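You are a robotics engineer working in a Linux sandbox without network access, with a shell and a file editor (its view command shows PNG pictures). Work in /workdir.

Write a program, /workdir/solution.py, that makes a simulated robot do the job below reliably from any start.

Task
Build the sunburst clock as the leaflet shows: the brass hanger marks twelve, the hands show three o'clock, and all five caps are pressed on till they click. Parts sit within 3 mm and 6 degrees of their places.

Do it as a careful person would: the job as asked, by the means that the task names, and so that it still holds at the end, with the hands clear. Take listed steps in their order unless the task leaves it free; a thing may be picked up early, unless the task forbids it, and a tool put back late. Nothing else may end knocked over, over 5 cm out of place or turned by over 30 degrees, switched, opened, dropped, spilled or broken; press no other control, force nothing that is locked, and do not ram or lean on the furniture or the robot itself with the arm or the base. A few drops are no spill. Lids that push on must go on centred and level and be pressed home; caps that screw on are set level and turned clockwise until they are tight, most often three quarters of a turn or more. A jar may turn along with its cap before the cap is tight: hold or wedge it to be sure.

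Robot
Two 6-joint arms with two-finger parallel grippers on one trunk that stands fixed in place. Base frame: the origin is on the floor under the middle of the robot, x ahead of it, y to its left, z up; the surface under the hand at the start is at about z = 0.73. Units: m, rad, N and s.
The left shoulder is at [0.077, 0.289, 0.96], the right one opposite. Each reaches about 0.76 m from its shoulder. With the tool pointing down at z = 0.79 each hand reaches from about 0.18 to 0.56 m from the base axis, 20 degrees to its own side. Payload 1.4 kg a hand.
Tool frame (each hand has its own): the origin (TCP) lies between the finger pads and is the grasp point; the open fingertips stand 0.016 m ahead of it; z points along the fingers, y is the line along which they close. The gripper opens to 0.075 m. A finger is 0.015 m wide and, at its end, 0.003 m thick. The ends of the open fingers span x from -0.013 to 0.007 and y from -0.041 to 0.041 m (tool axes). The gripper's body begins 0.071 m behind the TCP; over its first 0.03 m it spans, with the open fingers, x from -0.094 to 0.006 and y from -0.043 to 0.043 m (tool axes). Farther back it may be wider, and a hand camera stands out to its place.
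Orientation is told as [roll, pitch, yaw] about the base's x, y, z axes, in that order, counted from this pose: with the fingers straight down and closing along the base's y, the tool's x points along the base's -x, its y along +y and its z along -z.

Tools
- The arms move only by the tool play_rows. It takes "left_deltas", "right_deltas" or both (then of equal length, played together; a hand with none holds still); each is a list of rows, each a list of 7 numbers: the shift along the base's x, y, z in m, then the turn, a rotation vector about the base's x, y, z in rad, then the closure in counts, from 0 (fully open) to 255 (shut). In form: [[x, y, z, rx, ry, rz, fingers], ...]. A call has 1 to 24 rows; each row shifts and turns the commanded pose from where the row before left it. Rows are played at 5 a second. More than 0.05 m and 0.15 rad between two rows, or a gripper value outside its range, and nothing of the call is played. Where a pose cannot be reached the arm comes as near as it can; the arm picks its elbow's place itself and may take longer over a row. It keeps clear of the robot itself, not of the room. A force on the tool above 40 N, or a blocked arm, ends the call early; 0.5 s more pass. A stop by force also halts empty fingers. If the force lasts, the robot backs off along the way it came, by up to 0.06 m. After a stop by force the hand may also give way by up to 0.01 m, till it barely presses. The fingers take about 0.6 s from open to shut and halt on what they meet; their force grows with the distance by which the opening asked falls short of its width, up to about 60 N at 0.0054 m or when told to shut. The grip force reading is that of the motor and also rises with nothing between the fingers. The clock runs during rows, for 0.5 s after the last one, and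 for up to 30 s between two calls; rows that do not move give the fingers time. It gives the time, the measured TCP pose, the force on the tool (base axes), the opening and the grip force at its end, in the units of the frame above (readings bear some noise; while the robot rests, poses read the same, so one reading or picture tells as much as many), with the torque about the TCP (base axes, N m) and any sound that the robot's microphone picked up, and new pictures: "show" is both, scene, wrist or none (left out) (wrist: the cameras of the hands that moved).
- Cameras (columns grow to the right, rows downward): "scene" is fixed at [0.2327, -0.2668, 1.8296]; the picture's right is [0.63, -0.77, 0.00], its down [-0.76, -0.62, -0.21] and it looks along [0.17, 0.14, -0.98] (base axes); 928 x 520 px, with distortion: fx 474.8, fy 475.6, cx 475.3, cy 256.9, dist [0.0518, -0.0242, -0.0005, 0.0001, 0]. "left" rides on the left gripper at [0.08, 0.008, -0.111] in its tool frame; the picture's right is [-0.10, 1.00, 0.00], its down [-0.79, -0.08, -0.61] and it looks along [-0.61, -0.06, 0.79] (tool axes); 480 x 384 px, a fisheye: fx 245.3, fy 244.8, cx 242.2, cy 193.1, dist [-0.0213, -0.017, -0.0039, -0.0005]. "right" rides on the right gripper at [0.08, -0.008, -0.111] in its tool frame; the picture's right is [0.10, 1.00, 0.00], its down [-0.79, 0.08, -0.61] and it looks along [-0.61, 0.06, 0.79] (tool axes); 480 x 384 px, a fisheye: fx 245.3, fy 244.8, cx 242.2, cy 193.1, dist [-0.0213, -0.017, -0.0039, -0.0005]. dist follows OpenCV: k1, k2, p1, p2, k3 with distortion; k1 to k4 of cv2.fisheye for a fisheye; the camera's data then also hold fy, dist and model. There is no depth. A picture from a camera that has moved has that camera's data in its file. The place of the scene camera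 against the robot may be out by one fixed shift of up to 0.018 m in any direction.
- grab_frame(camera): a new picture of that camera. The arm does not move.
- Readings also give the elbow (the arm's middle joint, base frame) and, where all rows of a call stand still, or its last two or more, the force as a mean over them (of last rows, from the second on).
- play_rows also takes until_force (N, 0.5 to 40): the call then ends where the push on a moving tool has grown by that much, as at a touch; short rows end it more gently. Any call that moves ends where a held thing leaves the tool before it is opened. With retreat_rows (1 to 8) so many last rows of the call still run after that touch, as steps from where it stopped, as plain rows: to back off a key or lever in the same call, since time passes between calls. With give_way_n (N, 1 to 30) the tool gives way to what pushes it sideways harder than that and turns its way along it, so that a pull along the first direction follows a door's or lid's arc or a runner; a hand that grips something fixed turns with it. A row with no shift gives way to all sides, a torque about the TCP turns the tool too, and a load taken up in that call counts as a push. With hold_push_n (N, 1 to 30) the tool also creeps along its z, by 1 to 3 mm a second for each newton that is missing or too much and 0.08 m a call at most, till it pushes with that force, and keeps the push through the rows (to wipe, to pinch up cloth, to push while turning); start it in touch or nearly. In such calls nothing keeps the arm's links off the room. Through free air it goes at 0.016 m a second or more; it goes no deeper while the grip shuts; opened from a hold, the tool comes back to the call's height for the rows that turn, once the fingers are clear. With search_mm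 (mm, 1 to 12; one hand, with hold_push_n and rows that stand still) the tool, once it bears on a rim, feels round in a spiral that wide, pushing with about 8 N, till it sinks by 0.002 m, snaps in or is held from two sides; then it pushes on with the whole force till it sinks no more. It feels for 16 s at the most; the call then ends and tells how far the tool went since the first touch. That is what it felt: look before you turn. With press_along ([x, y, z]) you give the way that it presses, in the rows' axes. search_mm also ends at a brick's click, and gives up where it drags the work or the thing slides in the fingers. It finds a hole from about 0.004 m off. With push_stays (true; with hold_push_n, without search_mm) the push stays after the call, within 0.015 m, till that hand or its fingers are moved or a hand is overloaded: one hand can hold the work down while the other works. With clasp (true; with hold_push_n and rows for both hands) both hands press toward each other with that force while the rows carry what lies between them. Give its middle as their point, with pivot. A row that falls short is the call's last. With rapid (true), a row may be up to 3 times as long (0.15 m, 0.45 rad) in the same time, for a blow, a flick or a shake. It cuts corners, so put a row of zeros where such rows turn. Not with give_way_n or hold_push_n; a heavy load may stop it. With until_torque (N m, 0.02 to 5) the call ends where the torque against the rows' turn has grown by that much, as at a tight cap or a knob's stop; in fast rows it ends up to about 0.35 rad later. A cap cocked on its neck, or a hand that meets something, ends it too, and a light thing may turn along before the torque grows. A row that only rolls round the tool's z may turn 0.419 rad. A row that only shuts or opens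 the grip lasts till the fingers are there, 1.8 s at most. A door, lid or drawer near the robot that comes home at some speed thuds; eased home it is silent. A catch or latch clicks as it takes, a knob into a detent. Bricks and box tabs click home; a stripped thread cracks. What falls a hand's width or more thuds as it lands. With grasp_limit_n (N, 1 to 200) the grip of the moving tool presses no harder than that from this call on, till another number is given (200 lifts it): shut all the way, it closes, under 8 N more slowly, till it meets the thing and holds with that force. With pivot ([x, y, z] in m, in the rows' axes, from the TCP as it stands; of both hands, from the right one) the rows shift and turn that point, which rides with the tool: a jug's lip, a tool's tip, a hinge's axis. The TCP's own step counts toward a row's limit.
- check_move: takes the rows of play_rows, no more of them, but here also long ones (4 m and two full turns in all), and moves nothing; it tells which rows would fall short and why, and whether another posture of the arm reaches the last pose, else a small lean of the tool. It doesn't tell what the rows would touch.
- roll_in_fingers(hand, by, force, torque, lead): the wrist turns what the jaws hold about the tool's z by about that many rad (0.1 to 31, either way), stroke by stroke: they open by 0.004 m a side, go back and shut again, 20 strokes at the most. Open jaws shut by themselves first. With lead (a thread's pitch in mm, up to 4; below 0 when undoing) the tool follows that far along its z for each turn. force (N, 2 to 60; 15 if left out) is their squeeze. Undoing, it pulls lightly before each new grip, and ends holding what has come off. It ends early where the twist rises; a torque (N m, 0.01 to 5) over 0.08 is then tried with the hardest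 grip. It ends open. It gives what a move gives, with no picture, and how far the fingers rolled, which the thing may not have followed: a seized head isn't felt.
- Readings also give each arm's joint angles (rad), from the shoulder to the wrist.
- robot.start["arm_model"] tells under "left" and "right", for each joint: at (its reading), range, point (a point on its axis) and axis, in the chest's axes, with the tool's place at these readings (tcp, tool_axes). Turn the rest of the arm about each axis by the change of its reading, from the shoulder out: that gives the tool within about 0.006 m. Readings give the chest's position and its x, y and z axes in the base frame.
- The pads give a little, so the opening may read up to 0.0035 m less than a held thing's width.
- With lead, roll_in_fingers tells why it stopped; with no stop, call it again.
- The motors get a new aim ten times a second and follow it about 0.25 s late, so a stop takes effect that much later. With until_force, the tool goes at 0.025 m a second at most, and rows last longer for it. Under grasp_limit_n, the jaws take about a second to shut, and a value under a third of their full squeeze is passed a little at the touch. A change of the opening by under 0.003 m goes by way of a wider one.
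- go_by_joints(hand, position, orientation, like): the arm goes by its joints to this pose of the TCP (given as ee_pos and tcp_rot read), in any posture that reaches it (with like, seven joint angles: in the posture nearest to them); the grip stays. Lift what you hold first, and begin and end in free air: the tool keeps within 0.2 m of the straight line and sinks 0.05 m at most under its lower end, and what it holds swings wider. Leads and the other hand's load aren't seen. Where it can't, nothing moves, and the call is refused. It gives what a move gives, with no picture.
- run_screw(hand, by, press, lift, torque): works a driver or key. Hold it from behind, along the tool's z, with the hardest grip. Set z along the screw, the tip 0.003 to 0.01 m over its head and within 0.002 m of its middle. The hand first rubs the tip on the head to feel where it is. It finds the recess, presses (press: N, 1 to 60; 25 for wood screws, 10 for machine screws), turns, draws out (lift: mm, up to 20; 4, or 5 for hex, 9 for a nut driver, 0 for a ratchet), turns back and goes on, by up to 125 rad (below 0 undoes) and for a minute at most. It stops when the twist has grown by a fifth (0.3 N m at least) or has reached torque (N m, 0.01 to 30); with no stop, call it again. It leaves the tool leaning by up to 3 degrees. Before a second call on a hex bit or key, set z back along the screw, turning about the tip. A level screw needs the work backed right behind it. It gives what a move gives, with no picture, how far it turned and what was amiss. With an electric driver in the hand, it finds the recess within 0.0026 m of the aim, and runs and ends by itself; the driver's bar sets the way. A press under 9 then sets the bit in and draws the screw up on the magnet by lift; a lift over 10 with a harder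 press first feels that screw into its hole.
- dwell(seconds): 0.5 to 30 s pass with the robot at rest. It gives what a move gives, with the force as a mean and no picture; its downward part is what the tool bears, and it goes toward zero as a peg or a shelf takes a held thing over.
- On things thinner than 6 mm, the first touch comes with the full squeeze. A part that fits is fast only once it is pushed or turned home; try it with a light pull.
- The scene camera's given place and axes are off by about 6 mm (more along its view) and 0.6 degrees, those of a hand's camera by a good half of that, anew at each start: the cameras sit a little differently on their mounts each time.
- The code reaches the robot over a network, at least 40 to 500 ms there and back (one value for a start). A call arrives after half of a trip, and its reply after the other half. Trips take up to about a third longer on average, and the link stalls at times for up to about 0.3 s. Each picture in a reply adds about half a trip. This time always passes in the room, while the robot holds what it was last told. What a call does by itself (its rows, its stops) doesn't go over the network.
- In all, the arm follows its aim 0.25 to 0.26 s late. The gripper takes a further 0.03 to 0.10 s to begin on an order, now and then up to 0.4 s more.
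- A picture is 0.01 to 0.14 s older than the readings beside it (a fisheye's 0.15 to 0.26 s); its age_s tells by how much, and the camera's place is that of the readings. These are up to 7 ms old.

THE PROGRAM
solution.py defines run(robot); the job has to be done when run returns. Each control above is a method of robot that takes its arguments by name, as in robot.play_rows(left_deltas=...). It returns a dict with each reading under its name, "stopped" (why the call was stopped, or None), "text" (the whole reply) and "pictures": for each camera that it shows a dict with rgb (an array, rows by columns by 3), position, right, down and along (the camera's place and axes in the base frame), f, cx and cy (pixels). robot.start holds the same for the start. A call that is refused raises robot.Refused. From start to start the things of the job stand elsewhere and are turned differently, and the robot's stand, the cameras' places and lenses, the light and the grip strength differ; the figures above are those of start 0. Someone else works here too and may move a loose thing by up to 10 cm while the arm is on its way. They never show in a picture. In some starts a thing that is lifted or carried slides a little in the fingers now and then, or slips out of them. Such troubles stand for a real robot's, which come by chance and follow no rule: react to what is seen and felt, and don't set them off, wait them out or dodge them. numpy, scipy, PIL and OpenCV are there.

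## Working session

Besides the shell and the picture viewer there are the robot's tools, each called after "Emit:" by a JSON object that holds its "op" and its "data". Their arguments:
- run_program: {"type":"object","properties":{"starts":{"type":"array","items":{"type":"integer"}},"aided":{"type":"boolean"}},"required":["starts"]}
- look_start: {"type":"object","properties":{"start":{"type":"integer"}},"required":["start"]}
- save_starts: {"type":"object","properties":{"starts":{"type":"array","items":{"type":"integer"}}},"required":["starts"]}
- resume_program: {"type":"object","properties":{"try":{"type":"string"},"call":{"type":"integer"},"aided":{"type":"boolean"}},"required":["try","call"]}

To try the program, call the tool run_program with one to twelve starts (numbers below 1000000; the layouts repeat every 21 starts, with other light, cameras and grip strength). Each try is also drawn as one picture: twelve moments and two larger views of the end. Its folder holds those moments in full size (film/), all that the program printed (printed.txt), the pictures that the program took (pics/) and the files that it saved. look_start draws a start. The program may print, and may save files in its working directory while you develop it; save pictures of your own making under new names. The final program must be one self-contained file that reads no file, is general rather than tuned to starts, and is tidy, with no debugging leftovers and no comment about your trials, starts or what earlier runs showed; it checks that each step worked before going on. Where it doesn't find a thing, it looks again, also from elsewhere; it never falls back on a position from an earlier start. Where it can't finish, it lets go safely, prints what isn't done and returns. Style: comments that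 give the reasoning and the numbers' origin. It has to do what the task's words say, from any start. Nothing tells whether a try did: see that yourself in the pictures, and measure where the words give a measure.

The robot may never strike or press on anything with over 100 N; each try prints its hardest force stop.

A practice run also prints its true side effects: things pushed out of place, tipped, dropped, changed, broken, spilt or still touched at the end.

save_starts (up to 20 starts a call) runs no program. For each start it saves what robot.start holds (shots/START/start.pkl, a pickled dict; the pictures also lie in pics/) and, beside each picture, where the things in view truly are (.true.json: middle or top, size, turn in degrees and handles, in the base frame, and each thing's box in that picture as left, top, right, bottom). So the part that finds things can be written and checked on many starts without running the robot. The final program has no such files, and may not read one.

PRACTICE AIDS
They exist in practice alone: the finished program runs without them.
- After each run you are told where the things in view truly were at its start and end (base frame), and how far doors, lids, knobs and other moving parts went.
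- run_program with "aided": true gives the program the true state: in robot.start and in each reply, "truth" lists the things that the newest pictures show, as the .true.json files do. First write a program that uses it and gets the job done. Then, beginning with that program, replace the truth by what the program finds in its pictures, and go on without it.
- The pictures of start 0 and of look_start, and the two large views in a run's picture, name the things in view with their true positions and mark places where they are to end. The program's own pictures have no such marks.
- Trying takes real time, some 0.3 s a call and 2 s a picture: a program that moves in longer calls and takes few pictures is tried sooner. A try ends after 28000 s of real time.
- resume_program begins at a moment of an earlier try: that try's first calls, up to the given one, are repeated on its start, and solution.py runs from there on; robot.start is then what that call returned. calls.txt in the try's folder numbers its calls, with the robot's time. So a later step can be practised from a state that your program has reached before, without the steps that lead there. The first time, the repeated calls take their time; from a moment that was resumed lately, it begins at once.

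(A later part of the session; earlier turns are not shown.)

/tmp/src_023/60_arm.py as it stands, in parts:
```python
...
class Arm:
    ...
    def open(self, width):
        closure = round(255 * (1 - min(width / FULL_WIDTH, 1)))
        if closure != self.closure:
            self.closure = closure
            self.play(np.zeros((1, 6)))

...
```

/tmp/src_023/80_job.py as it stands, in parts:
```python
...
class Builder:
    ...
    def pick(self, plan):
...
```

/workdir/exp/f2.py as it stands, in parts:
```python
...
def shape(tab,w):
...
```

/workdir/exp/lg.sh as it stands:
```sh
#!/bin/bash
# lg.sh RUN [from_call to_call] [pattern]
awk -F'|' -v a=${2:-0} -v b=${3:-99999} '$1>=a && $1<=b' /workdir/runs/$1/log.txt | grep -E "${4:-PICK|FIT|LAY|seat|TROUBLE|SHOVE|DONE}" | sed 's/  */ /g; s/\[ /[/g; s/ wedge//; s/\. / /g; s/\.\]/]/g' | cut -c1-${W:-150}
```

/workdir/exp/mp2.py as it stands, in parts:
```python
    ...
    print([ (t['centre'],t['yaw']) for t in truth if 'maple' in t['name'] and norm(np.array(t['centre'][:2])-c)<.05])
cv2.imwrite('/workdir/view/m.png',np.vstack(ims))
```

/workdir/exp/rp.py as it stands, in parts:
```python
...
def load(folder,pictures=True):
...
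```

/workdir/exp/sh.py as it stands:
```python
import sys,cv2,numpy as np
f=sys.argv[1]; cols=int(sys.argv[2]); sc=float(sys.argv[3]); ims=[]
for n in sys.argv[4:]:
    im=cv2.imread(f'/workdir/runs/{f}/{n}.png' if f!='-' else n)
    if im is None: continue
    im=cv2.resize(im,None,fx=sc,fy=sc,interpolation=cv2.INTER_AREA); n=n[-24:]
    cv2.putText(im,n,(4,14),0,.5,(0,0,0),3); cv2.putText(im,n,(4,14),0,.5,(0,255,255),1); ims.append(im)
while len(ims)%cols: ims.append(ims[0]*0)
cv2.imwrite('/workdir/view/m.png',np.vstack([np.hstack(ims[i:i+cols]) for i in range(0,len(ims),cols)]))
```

```bash
cd /workdir/exp; cat > calls.py <<'E'
import sys,rp,numpy as np
np.set_printoptions(precision=1,suppress=True,linewidth=200)
L=rp.load('/workdir/runs/'+sys.argv[1],False); side=sys.argv[4] if len(sys.argv)>4 else 'right'
for i in range(int(sys.argv[2]),int(sys.argv[3])+1):
    n,k,r=L[i]
    if not isinstance(r,dict): print(i,n,r[:80]); continue
    rows=np.array(k.get(side+'_deltas',[[0]*7]))
    print(i,n[:5],len(rows),'d',rows[:,:3].sum(0)*1e3,'c',rows[-1,6],'pos',np.array(r[side+'_ee_pos'])*1e3,'rot',np.degrees(r[side+'_tcp_rot']).round(0),'F',np.round(r[side+'_ft_force'],0),'w %.1f'%(r[side+'_width']*1e3),str(r.get('heard') or '')[:30],(r['stopped'] or '')[:40])
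E
python3 calls.py 023_start5 833 849; python3 calls.py 023_start5 936 945;  python3 calls.py 023_start9 716 724
```

```text
833 play_ 7 d [ 5.7 -0.2  1.2] c 163.0 pos [ 372.1 -336.4  763.7] rot [ -4. -39. -55.] F [-0.  0.  3.] w 27.4  
834 play_ 6 d [ -5.9   0.3 -23.6] c 163.0 pos [ 372.5 -336.7  749.9] rot [ -4. -40. -54.] F [-2.  0.  9.] w 27.4  
835 play_ 1 d [ 5.9 -0.9  9.5] c 163.0 pos [ 372.8 -337.2  750.2] rot [ -4. -40. -54.] F [ 0.  0. -0.] w 27.4  
836 play_ 2 d [0. 0. 0.] c 255.0 pos [ 372.8 -336.8  750.2] rot [ -4. -40. -54.] F [ 2.  0. -1.] w 14.4  
837 play_ 5 d [ 5.5 -1.4 24.2] c 255.0 pos [ 374.3 -337.6  769.6] rot [ -4. -40. -55.] F [ 0.  1. -4.] w 14.4  Traceback (most recent call last):
  File "/workdir/exp/calls.py", line 8, in <module>
    print(i,n[:5],len(rows),'d',rows[:,:3].sum(0)*1e3,'c',rows[-1,6],'pos',np.array(r[side+'_ee_pos'])*1e3,'rot',np.degrees(r[side+'_tcp_rot']).round(0),'F',np.round(r[side+'_ft_force'],0),'w %.1f'%(r[side+'_width']*1e3),str(r.get('heard') or '')[:30],(r['stopped'] or '')[:40])
                                                                                    ~^^^^^^^^^^^^^^^^
KeyError: 'right_ee_pos'
Traceback (most recent call last):
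  File "/workdir/exp/calls.py", line 8, in <module>
    print(i,n[:5],len(rows),'d',rows[:,:3].sum(0)*1e3,'c',rows[-1,6],'pos',np.array(r[side+'_ee_pos'])*1e3,'rot',np.degrees(r[side+'_tcp_rot']).round(0),'F',np.round(r[side+'_ft_force'],0),'w %.1f'%(r[side+'_width']*1e3),str(r.get('heard') or '')[:30],(r['stopped'] or '')[:40])
                                                                                    ~^^^^^^^^^^^^^^^^
KeyError: 'right_ee_pos'
Traceback (most recent call last):
  File "/workdir/exp/calls.py", line 8, in <module>
    print(i,n[:5],len(rows),'d',rows[:,:3].sum(0)*1e3,'c',rows[-1,6],'pos',np.array(r[side+'_ee_pos'])*1e3,'rot',np.degrees(r[side+'_tcp_rot']).round(0),'F',np.round(r[side+'_ft_force'],0),'w %.1f'%(r[side+'_width']*1e3),str(r.get('heard') or '')[:30],(r['stopped'] or '')[:40])
                                                                                    ~^^^^^^^^^^^^^^^^
KeyError: 'right_ee_pos'
```

```bash
cd /workdir/exp; sed -i "s/    rows=np.array/    if side+'_ee_pos' not in r: continue\n    rows=np.array/" calls.py
python3 calls.py 023_start5 839 848; python3 calls.py 023_start5 937 944;  python3 calls.py 023_start9 717 722; grep -h "LAY.*cap" ../runs/02[0-3]_start*/log.txt | wc -l
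```

```text
839 play_ 14 d [ 20.4 -26.9   1.4] c 255.0 pos [ 398.  -365.4  776.7] rot [ -3.  27. -91.] F [-6.  4.  2.] w 14.1  
841 play_ 6 d [  1.1  -0.6 -19.2] c 255.0 pos [ 397.3 -364.5  763.7] rot [ -3.  28. -91.] F [-4.  3.  4.] w 14.1  
842 play_ 7 d [-1.3  1.7  3.4] c 255.0 pos [ 397.6 -364.2  763.9] rot [ -3.  28. -91.] F [1. 0. 2.] w 14.1  
843 play_ 7 d [ 0.3  0.4 -1. ] c 255.0 pos [ 397.9 -363.4  763.9] rot [ -3.  28. -91.] F [-3.  2.  2.] w 14.1  
844 play_ 2 d [-0.4  0.6  3. ] c 255.0 pos [ 397.9 -363.1  763.9] rot [ -3.  28. -91.] F [-1.  0.  0.] w 14.1  
845 play_ 1 d [0. 0. 0.] c 173.0 pos [ 398.  -362.9  763.9] rot [ -3.  28. -91.] F [-1.  2.  1.] w 24.3  
846 play_ 6 d [ 4.6 -1.3 35.5] c 173.0 pos [ 399.4 -363.5  790.4] rot [ -3.  28. -91.] F [-1. -1. -2.] w 24.3  
847 play_ 8 d [-10.7   2.8 -30.9] c 173.0 pos [ 394.9 -362.5  771.4] rot [ -3.   8. -89.] F [0. 0. 2.] w 24.3  
848 play_ 1 d [0. 0. 0.] c 163.0 pos [ 393.  -361.7  769.3] rot [ -3.   9. -89.] F [-2.  1.  1.] w 27.4  
937 play_ 20 d [-5.3 -8.5 -0.4] c 255.0 pos [ 397.3 -365.8  778.3] rot [ -3.  27. -91.] F [1. 0. 3.] w 14.1  
939 play_ 6 d [  5.4  -3.9 -16.8] c 255.0 pos [ 399.4 -366.8  761.6] rot [ -2.  30. -90.] F [-3.  3.  3.] w 14.1  
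940 play_ 2 d [-0.9  2.1  4.7] c 255.0 pos [ 399.4 -366.2  761.6] rot [ -2.  30. -90.] F [ 0. -0. -0.] w 14.1  
941 play_ 1 d [0. 0. 0.] c 173.0 pos [ 399.5 -366.1  761.6] rot [ -2.  30. -90.] F [ 0. -1.  0.] w 24.3  
942 play_ 6 d [ 4.3 -1.3 34.2] c 173.0 pos [ 400.5 -365.7  789.6] rot [ -2.  29. -90.] F [ 0. -1. -2.] w 24.3  
943 play_ 9 d [-10.3   5.5 -29.2] c 173.0 pos [ 396.7 -362.3  772.3] rot [ -3.   9. -89.] F [ 1. -0.  2.] w 24.3  
944 play_ 1 d [0. 0. 0.] c 163.0 pos [ 395.8 -361.9  770.4] rot [ -3.   9. -89.] F [ 1. -1.  1.] w 27.4  
717 play_ 16 d [ -0.3 -10.4  -2.6] c 255.0 pos [ 375.7 -349.   777.9] rot [ -3.  25. -92.] F [-4.  3.  1.] w 14.1  
719 play_ 6 d [  1.6  -1.4 -24.1] c 255.0 pos [ 374.9 -349.6  757.2] rot [ -4.  30. -93.] F [-3.  2.  4.] w 14.1  
720 play_ 2 d [-2.5  2.   4.4] c 255.0 pos [ 375.1 -348.9  757.6] rot [ -4.  30. -93.] F [ 0. -0.  0.] w 14.1  
721 play_ 1 d [0. 0. 0.] c 173.0 pos [ 375.1 -348.9  757.5] rot [ -4.  30. -93.] F [1. 1. 1.] w 24.3  
722 play_ 6 d [ 4.9 -0.9 34.1] c 173.0 pos [ 375.7 -348.1  784.9] rot [ -4.  30. -93.] F [-1.  0. -3.] w 24.3  
107
```

```bash
cd /workdir; cat > exp/crop.py <<'E'
import sys,cv2,numpy as np
cols=int(sys.argv[1]); h=int(sys.argv[2]); ims=[]
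for n in sys.argv[3:]:
    im=cv2.imread(n)
    if im is None: continue
    c=im.shape[0]//2; im=im[c-h:c+h,c-h:c+h]; im=cv2.resize(im,(260,260),interpolation=cv2.INTER_CUBIC); im=(255*(im/255.)**0.7).astype(np.uint8); t=n.split('start')[1].replace('/s/',' ')[:-4]
    cv2.putText(im,t,(4,14),0,.5,(0,0,0),3); cv2.putText(im,t,(4,14),0,.5,(0,255,255),1); ims.append(im)
while len(ims)%cols: ims.append(ims[0]*0)
cv2.imwrite('/workdir/view/m.png',np.vstack([np.hstack(ims[i:i+cols]) for i in range(0,len(ims),cols)]))
E
W=120 exp/lg.sh 023_start5 950 1100 "seen|load|LAY" | cut -c1-60 | head -40; a=runs/023_start5/s; b=runs/023_start9/s; python3 exp/crop.py 6 90 $a/0832_seen.jpg $a/0838_load.jpg $a/0840_load.jpg $b/0710_seen.jpg $b/0716_load.jpg $b/0718_load.jpg $a/096[5-9]_seen.jpg $a/097[3-7]_load.jpg $a/102[0-2]_seen.jpg $a/102[7-9]_load.jpg $a/103[0-2]_load.jpg
```

```text
954|1981 load 0.72 0.72 41 [-0.5 -0 0.4 0 1 -0 ]
954|1981 LAY lying cap [400 -360 739] cost 1.12 onward 0.31 
957|1989 load 0.53 0.53 41 [-0.3 -0.1 -0.1 -0.2 1.1 0.2]
966|2007 seen lying cap 0.76 [1.9 0.7 0.7 -1 -0.7 6.2]
973|2020 load 0.56 0.56 22 [-1.3 0.1 1.1 -0 -3.8 -0.1]
973|2020 LAY cap [400 -360 739] cost 1.89 onward 1.32 spare 
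975|2026 load 0.62 0.62 21 [-0.6 -0 -0.3 -0.1 -4.2 -0.1]
982|2037 seen cap 0.25 [-2.9 4.5 -0 -0 0.1 0 ]
984|2042 seen upturned cap 0.58 [0.2 -0.1 0.1 -0.8 -0.8 0 ]
990|2052 load 0.66 0.66 38 [0.3 0.2 0.1 -0.2 -1.4 -0.1]
990|2052 LAY lying cap [380 -340 739] cost 1.18 onward 0.44 
992|2058 load 0.7 0.7 37 [1 -0.3 -0.9 -0.2 -1.7 -0.2]
999|2073 seen upturned cap 0.51 [3.1 -7.6 0.3 -1.4 -1.5 -0 ]
1002|2082 seen upturned cap 0.61 [-1 -2.1 0 1.2 1.4 -0 ]
1008|2093 load 0.67 0.67 41 [0.4 -0.3 -0.4 -0 -0 -0.1]
1008|2093 LAY lying cap [400 -360 739] cost 1.12 onward 0.31
1011|2101 load 0.53 0.53 42 [0.3 -0.2 0.1 -0.1 1.5 0.2]
1020|2119 seen lying cap 0.75 [2.9 -1.1 0.6 -0.7 -0.6 7 ]
1027|2132 load 0.55 0.55 22 [-2 -0.1 1.7 0.1 -3.1 0.3]
1027|2132 LAY cap [400 -360 739] cost 1.89 onward 1.32 spare
1029|2138 load 0.66 0.66 22 [-1 0 -0.5 -0.1 -4.4 -0.2]
1038|2154 seen cap 0.25 [-2.5 2.8 0 -0.1 0.4 0 ]
1040|2159 seen upturned cap 0.59 [0.2 -0 0.1 -0.4 -0.7 0 ]
1046|2170 load 0.69 0.69 37 [1 0 0.4 -0.1 -1.9 -0.2]
1046|2170 LAY lying cap [380 -340 739] cost 1.18 onward 0.44
1048|2176 load 0.68 0.68 33 [1.2 -0.4 -1.1 -0.2 -4.9 -0.3]
1055|2190 seen lying cap 0.12 [1.4 2.6 -0.1 -1.1 -0.9 8.3]
1059|2201 seen lying cap 0.54 [0 1.2 0.1 -1 -0.5 -129.9]
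1062|2212 seen lying cap 0.68 [0.6 0.1 -0.4 0.3 -0.4 -4 ]
1068|2222 load 0.54 0.54 22 [-0.7 -0.4 0.5 -0.1 -0.8 0.1]
1068|2222 LAY cap [400 -360 739] cost 1.89 onward 1.31 spare
1071|2230 load 0.71 0.71 23 [-0.3 -0.2 -0.2 -0.2 2.4 -0.2]
1079|2245 seen cap 0.69 [-0.1 -1.9 -0.2 -0.5 0.2 -0 ]
1088|2262 load 0.84 0.84 23 [-0.4 0.1 -0 0.2 -1 0.1]
1090|2267 load 0.55 0.55 23 [-0.2 0.2 -0 0.2 -0.6 0.1]
1093|2273 load 0.63 0.63 23 [-0.7 0.1 -0.1 0.1 0.5 0 ]
1099|2285 load 0.53 0.53 23 [-0.7 0.1 -0.1 0.3 0.1 0.1][ WARN:0@0.036] global loadsave.cpp:275 findDecoder imread_('runs/023_start5/s/103[0-2]_load.jpg'): can't open/read file: check file path/integrity
```

View /workdir/view/m.png

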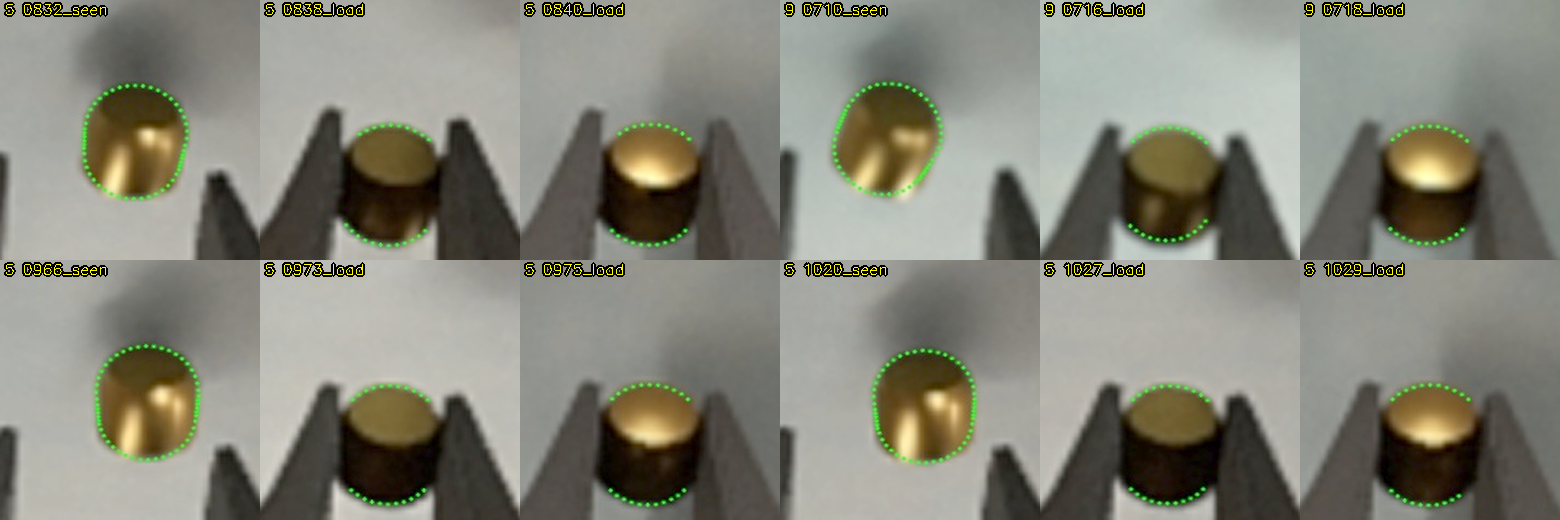

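```bash
cd /workdir/exp; cat > tips.py <<'E'
import glob,re,rp,numpy as np,os
from scipy.spatial.transform import Rotation as Ro
snaps=[]
for f in sorted(glob.glob('/workdir/runs/0[12]*_start*/log.txt')):
    d=os.path.dirname(f); lines=open(f).read().split('\n'); L=None; pick=None
    for i,l in enumerate(lines):
        m=re.match(r'(\d+)\|\d+ PICK (upturned|lying) cap',l)
        if m: pick=m.group(2)
        elif ' PICK ' in l: pick=None
        m=re.match(r'(\d+)\|\d+ LAY (lying )?cap',l)
        if m and pick:
            if L is None:
                try: L=rp.load(d,False)
                except Exception as e: break
            c=int(m.group(1)); side='right'
            for j in range(i,0,-1):
                if ' PICK ' in lines[j]: side='left' if ' left ' in lines[j] else 'right'; break
            def lean(k):
                r=L[k][2]; R=Ro.from_euler('xyz',r[side+'_tcp_rot']).as_matrix(); return np.degrees(np.arctan2(R[2,0],R[2,2]))
            try:
                a=lean(c-2); k=c+1
                while not (side+'_deltas' in L[k][1] and L[k][1][side+'_deltas'][-1][6]<250): k+=1
                b=lean(k); z=L[k][2][side+'_ee_pos'][2]-L[c-2][2][side+'_ee_pos'][2]
            except Exception as e: continue
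            nxt=[x for x in lines[i+1:i+400] if ' seen ' in x or 'gripped' in x or 'FIT' in x]
            seq=[]
            for x in nxt:
                if 'gripped' in x: break
                seq.append(' '.join(x.split('seen ')[1].split('[')[0].split()).replace(' cap','').replace('upturned','UP') if 'seen' in x else 'FIT')
            print(d[-11:].strip('/s'),c,pick[:2],'lean %.0f %.0f = %.0f dz %.0f'%(a,b,a-b,z*1e3),'->',', '.join(seq[:3]))
            if pick=='lying' and os.path.exists(d+'/s/%04d_load.jpg'%c): snaps.append(d+'/s/%04d_load.jpg'%c)
open('/tmp/snaps.txt','w').write(' '.join(snaps))
E
python3 tips.py; python3 crop.py 8 90 $(cat /tmp/snaps.txt)
```

```text
020_start16 115 up lean 45 -27 = 72 dz 8 -> lying 0.64
020_start16 137 ly lean -24 50 = -74 dz 1 -> maple wedge 0.81, maple wedge 0.79, maple wedge 0.51
020_start7 179 up lean 44 -26 = 70 dz 17 -> lying 0.65
020_start7 198 ly lean 38 -24 = 62 dz 5 -> cap 0.77, cap 0.8
022_start11 1310 ly lean 41 -21 = 62 dz 2 -> cap 0.82
022_start7 771 up lean 45 -27 = 71 dz 15 -> lying 0.69
022_start7 790 ly lean -26 46 = -72 dz -4 -> cap 0.79
023_start10 630 up lean 45 -24 = 69 dz 7 -> lying 0.72
023_start10 647 ly lean -28 43 = -71 dz -9 -> cap 0.78
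023_start16 1289 up lean 41 -30 = 71 dz 42 -> lying 0.28, lying 0.67, lying 0.25
023_start5 822 up lean 37 -28 = 66 dz 16 -> lying 0.78
023_start5 838 ly lean 40 -29 = 69 dz 14 -> cap 0.23, UP 0.58
023_start5 857 up lean -26 44 = -70 dz -5 -> lying 0.21, UP 0.51, UP 0.64
023_start5 880 up lean 45 -28 = 72 dz 15 -> lying 0.62
023_start5 897 ly lean 39 -28 = 67 dz 13 -> cap 0.3, UP 0.36, UP 0.47
023_start5 920 up lean 41 -30 = 71 dz 11 -> lying 0.61
023_start5 936 ly lean 40 -30 = 70 dz 12 -> UP 0.66, UP 0.59
023_start5 954 up lean 39 -29 = 68 dz 13 -> lying 0.76
023_start5 973 ly lean 41 -28 = 69 dz 12 -> cap 0.25, UP 0.58
023_start5 990 up lean -26 43 = -70 dz -6 -> UP 0.51, UP 0.61
023_start5 1008 up lean 40 -27 = 68 dz 13 -> lying 0.75
023_start5 1027 ly lean 40 -29 = 69 dz 13 -> cap 0.25, UP 0.59
023_start5 1046 up lean -26 41 = -67 dz -4 -> lying 0.12, lying 0.54, lying 0.68
023_start5 1068 ly lean 39 -25 = 64 dz 9 -> cap 0.69
023_start9 700 up lean 40 -26 = 65 dz 5 -> lying 0.75
023_start9 716 ly lean 41 -30 = 71 dz 2 -> cap 0.75
023_start9 968 up lean 40 -26 = 67 dz 4 -> 
```

View /workdir/view/m.png

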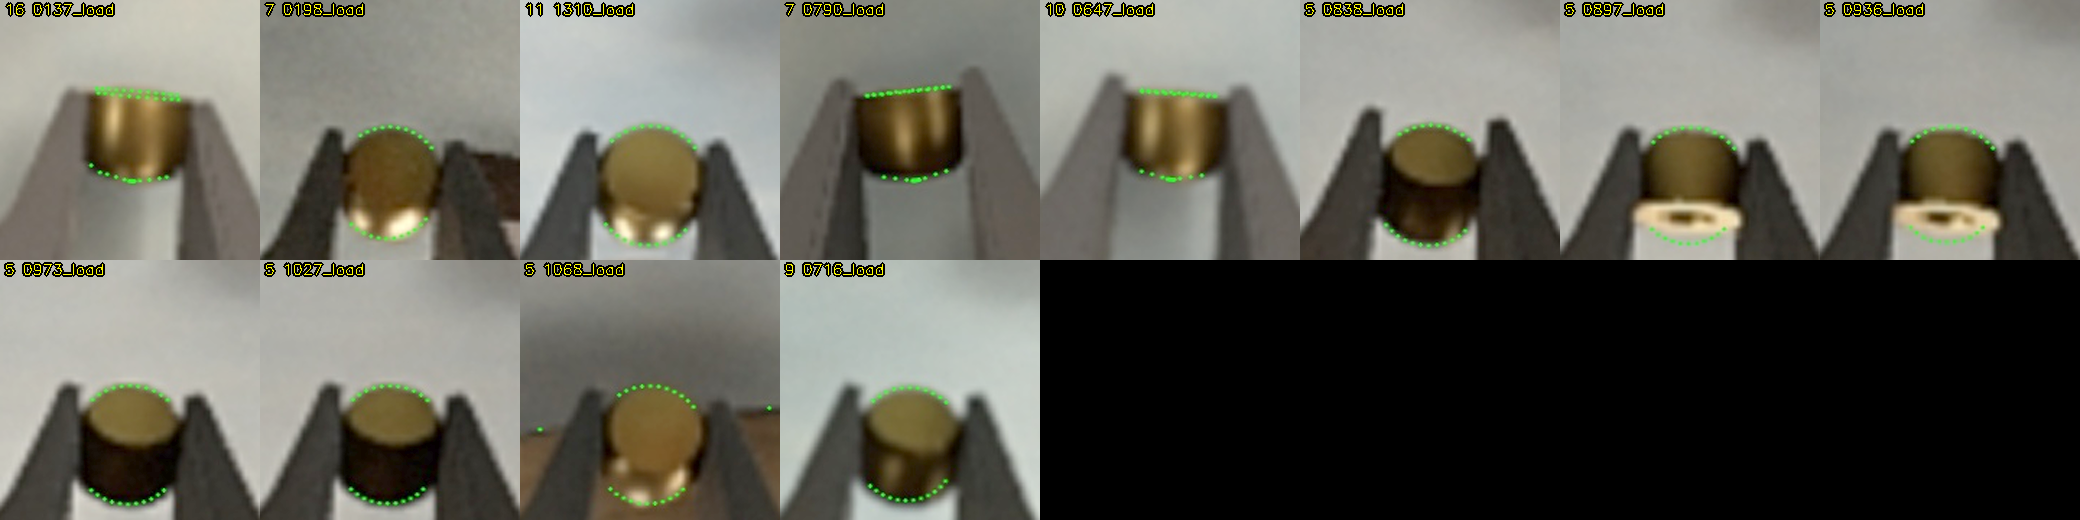

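```bash
cd /workdir; cat exp/sv2.py | head -40; python3 exp/sv2.py 021,022,023 | cut -c1-200
```

```text
import sys,re,glob
for f in sorted(sum([glob.glob(f'/workdir/runs/{r}_start*/log.txt') for r in sys.argv[1].split(',')],[])):
    L=open(f).read().split('\n'); st=f.split('runs/')[1].split('/')[0].replace('start','')
    idx=[i for i,l in enumerate(L) if re.search(' (PICK|SHOVE) ',l)]+[len(L)]
    for a,b in zip(idx,idx[1:]):
        m=re.search(r'(PICK|SHOVE) (.*?) \[(.*?)\] (\w+) (.*)',L[a]); p=[float(x) for x in m[3].split()]
        if p[0]<600 or 'hand' in m[2]: continue
        seg=L[a+1:b]; risk=(re.search(r'risk (\S+)',m[5]) or [0,'0'])[1]
        if m[1]=='SHOVE':
            s=[re.sub(r'\s+',' ',l.split('seen')[1].replace(' wedge','')) for l in seg if ' seen ' in l]
            out=re.sub(r'\s+',' ',m[5].split('gain')[1].split(' ',2)[2])+' => '+(s[1][:30] if len(s)>1 else 'no push')+(' TR' if any('TROUBLE' in l for l in seg) else '')
        else:
            if float(risk)<2: continue
            res=[l for l in seg if re.search('TROUBLE|LAY|FIT',l)]
            if not res: continue
            out=re.sub(r'\s+',' ',m[5].split('lean')[1])+' => '+res[0].split(' ',1)[1].replace('TROUBLE the ','')[:22]
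        print(st,L[a].split('|')[0],m[1][0],m[2][:6],'%d,%d'%(p[0],p[1]),m[4][0],risk,out)
022_0 374 S padauk 680,86 r inf [ -0.5 4.3 -14.6] 11.0 lean 50.0 1.94 =>  padauk 0.73 [ 0.5 0.8 -0.1 0.
022_0 383 P padauk 681,95 l 5.17  45.0 turn 10.0 z 6.0 w 31.33 45.33 => fingers didn't get dow
022_0 396 P padauk 681,97 l 3.89  45.0 turn 10.0 z 1.5 w 33.58 47.58 => left arm stopped: stop
022_0 411 S padauk 729,85 l inf [-57.8 -93.6 0. ] 11.0 lean 55.0 9.44 =>  padauk 0.0 [-3.2 1.1 2.3 -2.5
022_0 425 S padauk 721,76 l inf [-20.2 108.1 0. ] 6.0 lean 55.0 9.34 =>  padauk 0.0 [-1.7 -0.4 1. -1.3
022_0 440 S padauk 721,79 l inf [-17.6 88.3 0. ] 6.0 lean 55.0 8.63 =>  padauk 0.01 [-0.9 -0.2 1.4 -0
022_11 167 S padauk 662,-214 r inf [ 8. -3.1 -29.1] 11.0 lean 30.0 1.01 =>  padauk 0.74 [-2.2 -2.5 -0.2 -
022_11 177 P padauk 672,-221 r 4.03  45.0 turn 10.0 z 6.0 w 44.19 58.19 => LAY padauk wedge [ 400
022_11 405 S maple  661,171 l inf [14.1 6. 53.4] 11.0 lean 45.0 1.59 =>  maple 0.85 [-1.8 2.4 0.1 0.5 
022_14 753 S rosett 665,-115 r 8.69 [-15.3 -37. 0. ] 11.0 lean 35.0 1.15 =>  rosette 0.55 [ 6. 8.8 -0.2 0.
022_14 764 S rosett 656,-139 r inf [ -7.7 -18.5 0. ] 11.0 lean 30.0 1.01 =>  rosette 0.67 [ 2.7 5.5 0.1 0.
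022_14 775 S rosett 652,-154 r 7.21 [ -0. -30. 0.] 11.0 lean 30.0 0.8 =>  rosette 0.66 [ 2.8 10.4 1.2 -
022_15 108 S padauk 690,147 l inf [ -8. 8. -38.8] 11.0 lean 40.0 1.37 => no push
022_15 114 P padauk 701,132 l 4.42  45.86 turn -20.0 z 1.48 w 38.04 52.04 => fingers didn't get dow
022_15 124 S padauk 699,134 l 6.68 [-23.8 25.7 0. ] 11.0 lean 50.0 2.13 =>  padauk 0.26 [10.8 -9.1 0.1 0.
022_15 137 S padauk 686,163 l inf [-10.3 4.6 -38.8] 11.0 lean 40.0 1.45 =>  padauk 0.11 [-3.3 5. 1.7 -3.4
022_15 150 S padauk 649,165 l inf [14.8 3.9 53.4] 11.0 lean 35.0 1.09 =>  padauk 0.78 [-0.3 2.8 0.3 -0.
022_15 636 P walnut 646,29 l 2.67  45.0 turn 20.0 z 1.5 w 49.7 63.7 => LAY walnut wedge [480.
022_2 138 P padauk 706,165 l 5.32  45.0 turn -20.0 z 6.0 w 49.06 63.06 => LAY padauk wedge [400.
022_2 296 S maple  663,-452 r inf [ 8. -5.9 -34. ] 11.0 lean 30.0 0.89 =>  maple 0.8 [-0.5 -3.1 1.6 -0.6
022_2 307 P maple  675,-465 r 2.29  45.0 turn 20.0 z 1.5 w 49.83 63.83 => LAY maple wedge [ 460.
022_2 788 P rosett 657,-243 r 2.03  28.0 turn 0.0 z 3.2 w 49.0 63.0 => FIT rosette on the arb
022_4 135 P padauk 681,-481 r 4.77  40.0 turn -10.0 z 6.0 w 33.06 47.06 => fingers missed the pad
022_4 151 S padauk 713,-512 r inf [-54. 59. 0.] 11.0 lean 55.0 4.74 =>  padauk 0.65 [ 5.2 -3.4 -0.1 0
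022_4 563 S walnut 664,-22 r inf [13.7 6.7 53.4] 11.0 lean 50.0 1.93 =>  walnut 0.64 [-1. 2.9 1.1 -0.1
022_4 579 S walnut 683,-7 r inf [-10.4 33.4 0. ] 11.0 lean 50.0 1.89 =>  walnut 0.39 [ 4.3 -12.8 3.7 0
022_4 598 P walnut 691,10 l 5.99  45.0 turn -10.0 z 6.0 w 48.36 62.36 => LAY walnut wedge [400.
022_4 940 S rosett 648,-140 r inf [ 0. -50. 0.] 11.0 lean 30.0 0.9 =>  rosette 0.49 [-0.1 4.3 0.1 1.
022_4 952 P rosett 649,-187 r 2.3  28.0 turn -15.0 z 1.5 w 49.0 63.0 => LAY rosette [ 440. -42
022_5 412 S maple  687,-549 r inf [-38.8 22.7 0. ] 6.0 lean 55.0 2.67 =>  maple 0.64 [ 4.6 0.4 0.3 0.1 
022_5 425 S maple  652,-526 r inf [17.8 9.6 72.8] 6.0 lean 50.0 2.33 =>  maple 0.61 [-6.3 4.6 -1.2 -0.
022_5 435 P maple  675,-506 r 3.85  45.0 turn 0.0 z 6.0 w 46.0 60.0 => right arm stopped: sto
022_5 450 P maple  673,-506 r 2.24  45.0 turn -10.0 z 1.5 w 45.4 59.4 => LAY maple wedge [ 440.
022_7 370 S maple  664,79 l inf [ 9.1 -12.3 -53.4] 11.0 lean 45.0 1.62 => no push
022_7 375 S maple  660,81 l inf [-127.7 24.5 0. ] 11.0 lean 40.0 1.36 =>  maple 0.75 [ 15. -9.4 5.4 -2.
023_0 165 S padauk 680,85 r 8.38 [-11.2 43.6 0. ] 11.0 lean 55.0 6.04 =>  padauk 0.76 [ 4.3 -0.4 0.1 0.
023_0 175 S padauk 676,126 r 6.93 [ -0.8 12.6 -43.7] 11.0 lean 55.0 3.04 =>  padauk 0.71 [ 2.6 -1.4 0. 0.3
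023_0 202 S padauk 740,130 l inf [-68.6 -92.3 0. ] 6.0 lean 55.0 9.05 =>  padauk 0.08 [ 0.7 3.6 1.7 -1.
023_0 214 S padauk 738,121 l inf [ 3.6 14.6 0. ] 11.0 lean 55.0 3.49 =>  padauk 0.8 [ 0.3 -4.6 1.7 -0.
023_0 223 S padauk 741,132 l inf [ 1.3 4.1 -14.6] 11.0 lean 50.0 2.01 =>  padauk 0.82 [ 1.1 -1.2 0.1 -0
023_0 233 S padauk 744,136 l inf [ 2. 3.8 -14.6] 11.0 lean 50.0 1.95 =>  padauk 0.78 [ 1.2 -1.2 1.1 -0
023_0 241 S padauk 749,141 l inf [-1.9 -3.9 14.6] 11.0 lean 55.0 2.36 =>  padauk 0.88 [ -0.7 -3.4 0.6 -
023_0 250 S padauk 749,133 l inf [-1.6 -4. 14.6] 11.0 lean 55.0 2.35 =>  padauk 0.87 [-0.8 -3.1 0.2 -0
023_0 259 S padauk 749,125 l inf [ 2.3 3.7 -14.6] 11.0 lean 50.0 2.1 =>  padauk 0.79 [ 0.7 -2.9 0.2 -0
023_0 268 S padauk 754,129 l inf [-2.1 -3.8 14.6] 11.0 lean 55.0 2.71 =>  padauk 0.89 [ -2.7 -0.9 0.3 -
023_0 277 S padauk 750,122 l inf [ -1.4 -15.2 53.4] 11.0 lean 55.0 2.48 =>  padauk 0.2 [ -5.8 -8.6 -0.3 0
023_0 286 S padauk 735,76 l inf [-1.3 -4.1 14.6] 11.0 lean 55.0 2.3 =>  padauk 0.89 [ -1.6 -5.2 -0.1 
023_0 295 S padauk 733,65 l inf [ 2.2 3.7 -14.6] 11.0 lean 50.0 2.22 =>  padauk 0.82 [ 0.4 -1.6 0.7 -0
023_0 304 S padauk 737,70 l inf [ 8.2 -12.6 0. ] 11.0 lean 55.0 2.85 =>  padauk 0.87 [-5.4 6.9 -1.1 -0
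023_0 315 S padauk 739,60 l inf [ 13.5 -14.8 0. ] 11.0 lean 55.0 3.95 =>  padauk 0.85 [-11.1 6.9 -0. -0
023_0 324 S padauk 740,50 l inf [ 1.7 4. -14.6] 11.0 lean 55.0 2.83 =>  padauk 0.82 [ 1.4 -2.2 1.2 -0
023_0 334 S padauk 745,58 l inf [ 2.5 3.5 -14.6] 11.0 lean 55.0 2.61 =>  padauk 0.83 [ 0.2 -1.9 1.3 -0
023_0 342 S padauk 749,63 l inf [ 3.2 2.9 -14.6] 11.0 lean 55.0 2.7 =>  padauk 0.86 [ 0. -2.5 0.2 -0.
023_0 350 S padauk 754,65 l inf [ 9.4 -11.7 0. ] 11.0 lean 55.0 2.7 =>  padauk 0.87 [-4.3 7.2 -0.4 -0
023_0 360 S padauk 759,59 l inf [ 3.8 2.1 -14.6] 11.0 lean 55.0 8.64 =>  padauk 0.85 [ 1.5 -2.6 0.2 -0 TR
023_10 142 S padauk 685,25 r inf [-30. 46.1 0. ] 11.0 lean 55.0 2.43 =>  padauk 0.83 [ 6. -5. -0.4 0.3
023_10 152 P padauk 666,70 l 3.78  45.0 turn -20.0 z 1.5 w 49.83 63.83 => LAY padauk wedge [420.
023_12 181 S padauk 665,-567 r 9.08 [29.9 6.4 29.5] 11.0 lean 35.0 1.14 =>  padauk 0.85 [ -8.4 -6.7 -2. 0
023_12 190 S padauk 683,-569 r inf [-6.3 -3.4 24.3] 11.0 lean 35.0 1.1 =>  padauk 0.87 [-0.7 0.4 0.9 0.3
023_12 203 S padauk 687,-578 r 6.55 [-21.4 13. 0. ] 11.0 lean 50.0 2.02 =>  padauk 0.61 [10.3 0.4 2.1 0.2
023_12 214 P padauk 665,-564 r 4.82  40.0 turn -10.0 z 6.0 w 44.19 58.19 => fingers didn't get dow
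023_12 229 S padauk 670,-566 r inf [-7.6 44.4 0. ] 11.0 lean 40.0 1.33 => no push
023_12 248 S padauk 700,-543 r 7.58 [-24.9 -2.5 0. ] 11.0 lean 45.0 2.2 => no push
023_12 255 S padauk 715,-557 r 7.62 [-34.7 4.4 0. ] 11.0 lean 55.0 3.89 => no push
023_12 260 S padauk 730,-559 r inf [-49.9 2.7 0. ] 6.0 lean 55.0 3.38 =>  padauk 0.22 [ 7.1 8.7 6. -0.6
023_12 275 S padauk 730,-560 r 9.5 [-49.9 2.3 0. ] 6.0 lean 55.0 3.1 => no push
023_12 279 S padauk 727,-574 r 10.38 [-48.9 10.2 0. ] 6.0 lean 55.0 4.38 =>  padauk 0.23 [ 5.3 3.6 6.8 0.5
023_12 294 S padauk 726,-582 r 10.94 [-49.8 -4.4 0. ] 11.0 lean 55.0 8.57 =>  padauk 0.11 [-2.5 3.3 0.2 -0.
023_12 305 S padauk 730,-605 r inf [-17. 62.7 0. ] 6.0 lean 55.0 7.11 => no push
023_12 314 S padauk 743,-651 r inf [ -1. 4.2 -14.6] 11.0 lean 55.0 8.66 => no push TR
023_12 319 S padauk 743,-651 r inf [ -1. 4.2 -14.6] 6.0 lean 55.0 7.98 => no push
023_12 323 S padauk 754,-659 r inf [ 2.6 -3.5 14.6] 11.0 lean 55.0 5.48 =>  padauk 0.81 [ 0.6 3.7 -0.1 -0
023_12 333 S padauk 754,-660 r inf [ 2.7 -3.4 14.6] 11.0 lean 55.0 6.39 =>  padauk 0.78 [ 0.4 4.4 -1.8 -1
023_12 343 S padauk 752,-659 r inf [ 2.7 -3.4 14.6] 11.0 lean 55.0 4.93 =>  padauk 0.81 [ -0.3 3.7 0.1 -0
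023_12 352 S padauk 753,-659 r inf [ 2.7 -3.4 14.6] 11.0 lean 55.0 5.74 =>  padauk 0.81 [ 1.3 2.7 0.8 -0.
023_12 362 S padauk 754,-660 r inf [ 2.7 -3.4 14.6] 11.0 lean 55.0 8.13 =>  padauk 0.77 [ -1.3 4.5 1. -0.
023_12 371 S padauk 752,-659 r inf [ 2.7 -3.4 14.6] 11.0 lean 55.0 5.5 =>  padauk 0.81 [ 1.1 3.8 0.1 -0.
023_12 381 S padauk 754,-660 r inf [ 2.7 -3.4 14.6] 11.0 lean 55.0 7.21 =>  padauk 0.74 [ 1.3 3.7 -0.8 -0
023_12 390 S padauk 756,-660 r inf [ 2.7 -3.4 14.6] 11.0 lean 55.0 8.72 =>  padauk 0.8 [ 2.6 3.4 0.9 -0.4
023_12 401 S padauk 757,-661 r inf [ 2.7 -3.3 14.6] 11.0 lean 55.0 9.48 => no push TR
023_12 413 S padauk 752,-661 r inf [ 2.7 -3.4 14.6] 11.0 lean 55.0 6.17 =>  padauk 0.82 [ 2.7 3.8 0.2 -0.
023_12 423 S padauk 756,-660 r inf [ 2.8 -3.2 14.6] 11.0 lean 55.0 9.15 => no push TR
023_12 432 S padauk 753,-662 r inf [ 2.8 -3.3 14.6] 11.0 lean 55.0 8.65 => no push TR
023_12 443 S padauk 752,-661 r inf [ 2.8 -3.3 14.6] 11.0 lean 55.0 6.65 => no push TR
023_12 455 S padauk 751,-660 r inf [ 2.8 -3.3 14.6] 11.0 lean 55.0 5.62 =>  padauk 0.81 [ 1.3 0.2 0.6 -0.
023_12 464 S padauk 755,-660 r inf [ 2.8 -3.3 14.6] 11.0 lean 55.0 9.06 =>  padauk 0.79 [ -1.5 4.2 2. -0.
023_12 473 S padauk 755,-660 r inf [ 2.8 -3.2 14.6] 11.0 lean 55.0 8.79 =>  padauk 0.8 [ -1.6 3.7 0.6 0.5
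023_15 201 S padauk 690,147 l inf [ -7.9 8. -38.8] 11.0 lean 40.0 1.36 => no push
023_15 210 S padauk 699,147 l inf [-30.5 -2.1 29.5] 11.0 lean 50.0 1.92 =>  padauk 0.24 [ -1.3 4.5 -0.9 -
023_15 221 S padauk 667,160 l inf [14.6 4.4 53.4] 11.0 lean 40.0 1.34 =>  padauk 0.81 [-2.5 4.7 0.1 -0.
023_15 551 P walnut 646,30 l 2.78  45.0 turn 10.0 z 1.5 w 48.62 62.62 => LAY walnut wedge [380.
023_15 744 P rosett 656,-205 r 4.16  28.0 turn -15.0 z 3.2 w 49.0 63.0 => FIT rosette on the arb
023_15 830 P cap 678,-134 r 2.65  41.03 turn 30.0 z 1.47 w 13.0 27.0 => LAY cap [ 440. -420.  
023_16 362 P maple  682,66 l 2.1  45.0 turn 0.0 z 1.5 w 49.0 63.0 => LAY maple wedge [400. 
023_16 432 S maple  679,-591 r inf [-26.5 -14.1 0. ] 11.0 lean 50.0 2.15 =>  maple 0.77 [4.9 2.5 1.3 0.1 0
023_16 441 P maple  658,-602 r 2.79  45.0 turn -20.0 z 1.5 w 49.7 63.7 => LAY maple wedge [ 320.
023_18 598 P cap 614,-181 r 2.32  7.0 turn -75.0 z 3.2 w 13.0 27.0 => FIT cap at 3 0.31
023_18 633 P cap 621,-250 r 2.39  7.0 turn -60.0 z 3.2 w 13.0 27.0 => FIT cap at 12 0.4
023_20 739 P rosett 678,-512 r 3.4  40.0 turn 15.0 z 1.5 w 49.0 63.0 => LAY rosette [ 480. -38
023_20 848 P cap 646,-37 r 3.18  45.86 turn 15.0 z 1.48 w 13.0 27.0 => LAY cap [400.   0. 739
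023_5 345 S maple  688,-549 r inf [-10.1 5.1 -38.8] 11.0 lean 50.0 2.93 =>  maple 0.7 [-11.7 -1.5 0.3 0.2
023_5 355 S maple  662,-544 r inf [ 0.3 130. 0. ] 11.0 lean 45.0 1.59 =>  maple 0.77 [ 3.1 -8.5 0.2 0.8
023_5 366 S maple  667,-423 r 8.18 [ -3.7 2.2 -14.6] 11.0 lean 35.0 1.1 =>  maple 0.67 [-4.1 0.2 -0.4 -0.
023_5 376 P maple  659,-418 r 4.38  45.0 turn 20.0 z 1.5 w 49.83 63.83 => fingers missed the map
023_5 389 S maple  661,-422 r 8.37 [ 10.6 -7.8 -12.6] 11.0 lean 30.0 0.83 => no push
023_5 394 S maple  719,-350 r 10.84 [-53. 53. 0.] 11.0 lean 50.0 1.92 =>  maple 0.69 [ 6. 0.7 0.8 -0.1 
023_6 124 S padauk 661,-564 r inf [-11.3 -0.5 38.8] 11.0 lean 45.0 1.66 =>  padauk 0.76 [ -5.3 3.9 -0.3 0
023_6 133 S padauk 640,-561 r inf [28.1 12. 29.5] 11.0 lean 40.0 1.38 =>  padauk 0.62 [-8. -8.3 -0.7 -0
023_6 143 P padauk 655,-560 r 5.16  45.0 turn -20.0 z 6.0 w 48.81 62.81 => fingers missed the pad
023_6 163 S padauk 699,-610 r inf [-2.5 -3.5 14.6] 11.0 lean 50.0 1.98 =>  padauk 0.87 [ 2.1 2.2 -0.3 -0
023_6 173 S padauk 696,-612 r inf [-108.3 -71.9 0. ] 6.0 lean 55.0 8.94 =>  padauk 0.13 [ -3.6 -3.6 -0.5 
023_6 184 S padauk 695,-618 r inf [-25.5 -15.8 0. ] 6.0 lean 55.0 9.22 =>  padauk 0.21 [ -6.3 -7.4 -1.4 
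023_6 194 S padauk 695,-621 r inf [-2.1 -3.8 14.6] 11.0 lean 50.0 1.95 =>  padauk 0.86 [ 1.8 1. -0.1 0.2
023_6 202 S padauk 694,-625 r inf [ 10.6 129.6 0. ] 6.0 lean 55.0 8.87 =>  padauk 0.12 [ 0.5 1.5 -0.6 -0
023_6 213 S padauk 697,-616 r inf [ 6.4 129.8 0. ] 6.0 lean 55.0 8.61 =>  padauk 0.11 [-0.4 4.8 -0.5 -0
023_6 223 S padauk 699,-607 r inf [ 1.5 90. 0. ] 11.0 lean 55.0 8.78 =>  padauk 0.85 [ 2.6 -6.9 0.4 0.
023_6 232 S padauk 707,-526 r inf [-36.9 15.4 0. ] 6.0 lean 55.0 6.99 =>  padauk 0.84 [ 2.8 -1.1 0.5 0.
023_6 424 S maple  656,113 l inf [-128.3 20.7 0. ] 11.0 lean 40.0 1.31 =>  maple 0.04 [ -1.4 2.1 3.5 -0.
023_6 864 P rosett 677,-193 r 2.41  40.0 turn -45.0 z 1.5 w 49.0 63.0 => LAY rosette [420.  20.
023_6 979 P cap 686,-131 r 2.87  45.86 turn 30.0 z 1.48 w 13.0 27.0 => LAY cap [400.   0. 739
```

```bash
cd /workdir; W=140 exp/lg.sh 023_start0 184 200 "PICK|seen|miss|gripped|load|TROU|look"; (cd exp; python3 calls.py 023_start0 188 196 left); W=140 exp/lg.sh 023_start5 376 388 "PICK|seen|miss|gripped|load|TROU|look"; (cd exp; python3 calls.py 023_start5 380 386);  python3 exp/sh.py - 4 0.6 $(ls runs/023_start0/s/01{8[5-9],9?}_*.jpg runs/023_start5/s/03{7[7-9],8?}_*.jpg 2>/dev/null)
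```

```text
185|332 look 0.73 12 [1.1 -0.8 0.7 0 -0.1 -0.1]
185|332 seen padauk 0.71 [2.6 -1.4 0 0.3 0.3 5.5]
185|332 PICK padauk [677.8 146.4 735.1] left cost 6.46 risk 1.76 lean 45.0 turn 0.0 z 1.5 w 43.0 57.0
191|346 look 0.81 34 [-0.3 0.2 -0.4 -0 0.1 0.1]
191|346 seen padauk 0.56 [0.3 0.1 0.8 0.3 -0.1 -0.1]
191|346 miss [3 -3 0.2]
192|348 miss [1 -1 -0.2]
193|350 miss [0.6 0.7 2 ]
195|354 gripped 34.6 [1.2 0.6 1.9]
196|355 TROUBLE the left arm stopped: stopped in row 5 (left hand): the held thing left the tool; the commanded pose is now the measured one
200|359 look 0.82 36 [-0.6 0.5 -0.6 0 0.1 0.1]
188 go_by 1 d [0. 0. 0.] c 0 pos [299.4 450.9 927.5] rot [ 1.  5. 34.] F [3. 1. 1.] w 75.1  
189 play_ 22 d [ 388.3 -307.  -188.2] c 0.0 pos [687.8 142.8 748.1] rot [  2. -41. -16.] F [2. 0. 1.] w 75.1  
190 play_ 1 d [0. 0. 0.] c 61.0 pos [687.9 143.  747.4] rot [  2. -41. -16.] F [ 5. -1. -0.] w 57.1  
192 play_ 7 d [ 4.5 -2.3  7.9] c 61.0 pos [690.  141.  747.4] rot [  1. -42. -17.] F [-6.  2.  0.] w 57.1  
193 play_ 6 d [ -2.7  -2.3 -22.5] c 61.0 pos [690.2 139.3 735.2] rot [  2. -41. -17.] F [-10.   2.   3.] w 57.1  
194 play_ 1 d [ 2.2  0.9 10.3] c 61.0 pos [690.  140.2 735.4] rot [  2. -41. -17.] F [-1. -1.  0.] w 57.1  
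195 play_ 2 d [0. 0. 0.] c 255.0 pos [690.3 140.7 735.8] rot [  2. -41. -17.] F [ 8. -2.  0.] w 34.6  
196 play_ 5 d [-1.2  2.2 22.9] c 255.0 pos [686.7 140.3 747.6] rot [  2. -41. -17.] F [-10.   4.   1.] w 17.5  stopped in row 5 (left hand): the held t
376|790 look 0.73 22 [-0.6 -0.1 -0 -0.1 0.1 0.1]
376|790 seen maple 0.67 [-4.1 0.2 -0.4 -0.7 -0.3 7.5]
376|790 PICK maple [659 -418.8 736.6] right cost 8.38 risk 4.38 lean 45.0 turn 20.0 z 1.5 w 49.83 63.83
380|801 look None None [0 -0 0 0 0 -0]
380|801 seen maple 0.64 [2.4 -3.3 0.1 0.2 -0.1 -0 ]
380|801 miss [4.8 -1.6 -0.4]
381|805 miss [2.2 -1.6 0.8]
382|807 miss [-0.9 -0.6 -1.1]
383|809 miss [-0.8 1.5 1 ]
385|816 gripped 0.0 [-0.3 0.6 1.3]
385|816 TROUBLE the fingers missed the maple
381 play_ 7 d [ 6.2 -1.8  5.6] c 38.0 pos [ 657.5 -413.   753.1] rot [  1. -43.  39.] F [-9.  2.  1.] w 63.8  
382 play_ 7 d [ 1.2 -0.5  1.2] c 38.0 pos [ 660.5 -414.   754.5] rot [  1. -44.  40.] F [-12.   4.   2.] w 63.8  
383 play_ 6 d [ -3.7  -5.  -22.3] c 38.0 pos [ 659.4 -419.2  742.1] rot [  1. -43.  39.] F [-3.  2.  1.] w 63.8  
384 play_ 1 d [ 3.6 -0.3 10.7] c 38.0 pos [ 660.5 -419.4  742.2] rot [  1. -44.  40.] F [-4.  1.  1.] w 63.8  
385 play_ 2 d [0. 0. 0.] c 255.0 pos [ 659.4 -418.3  742.3] rot [  1. -44.  40.] F [-4.  2.  1.] w 0.0  
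386 go_by 1 d [0. 0. 0.] c 0 pos [ 659.3 -418.   742.6] rot [  1. -44.  40.] F [-2.  0.  0.] w 0.0  
```

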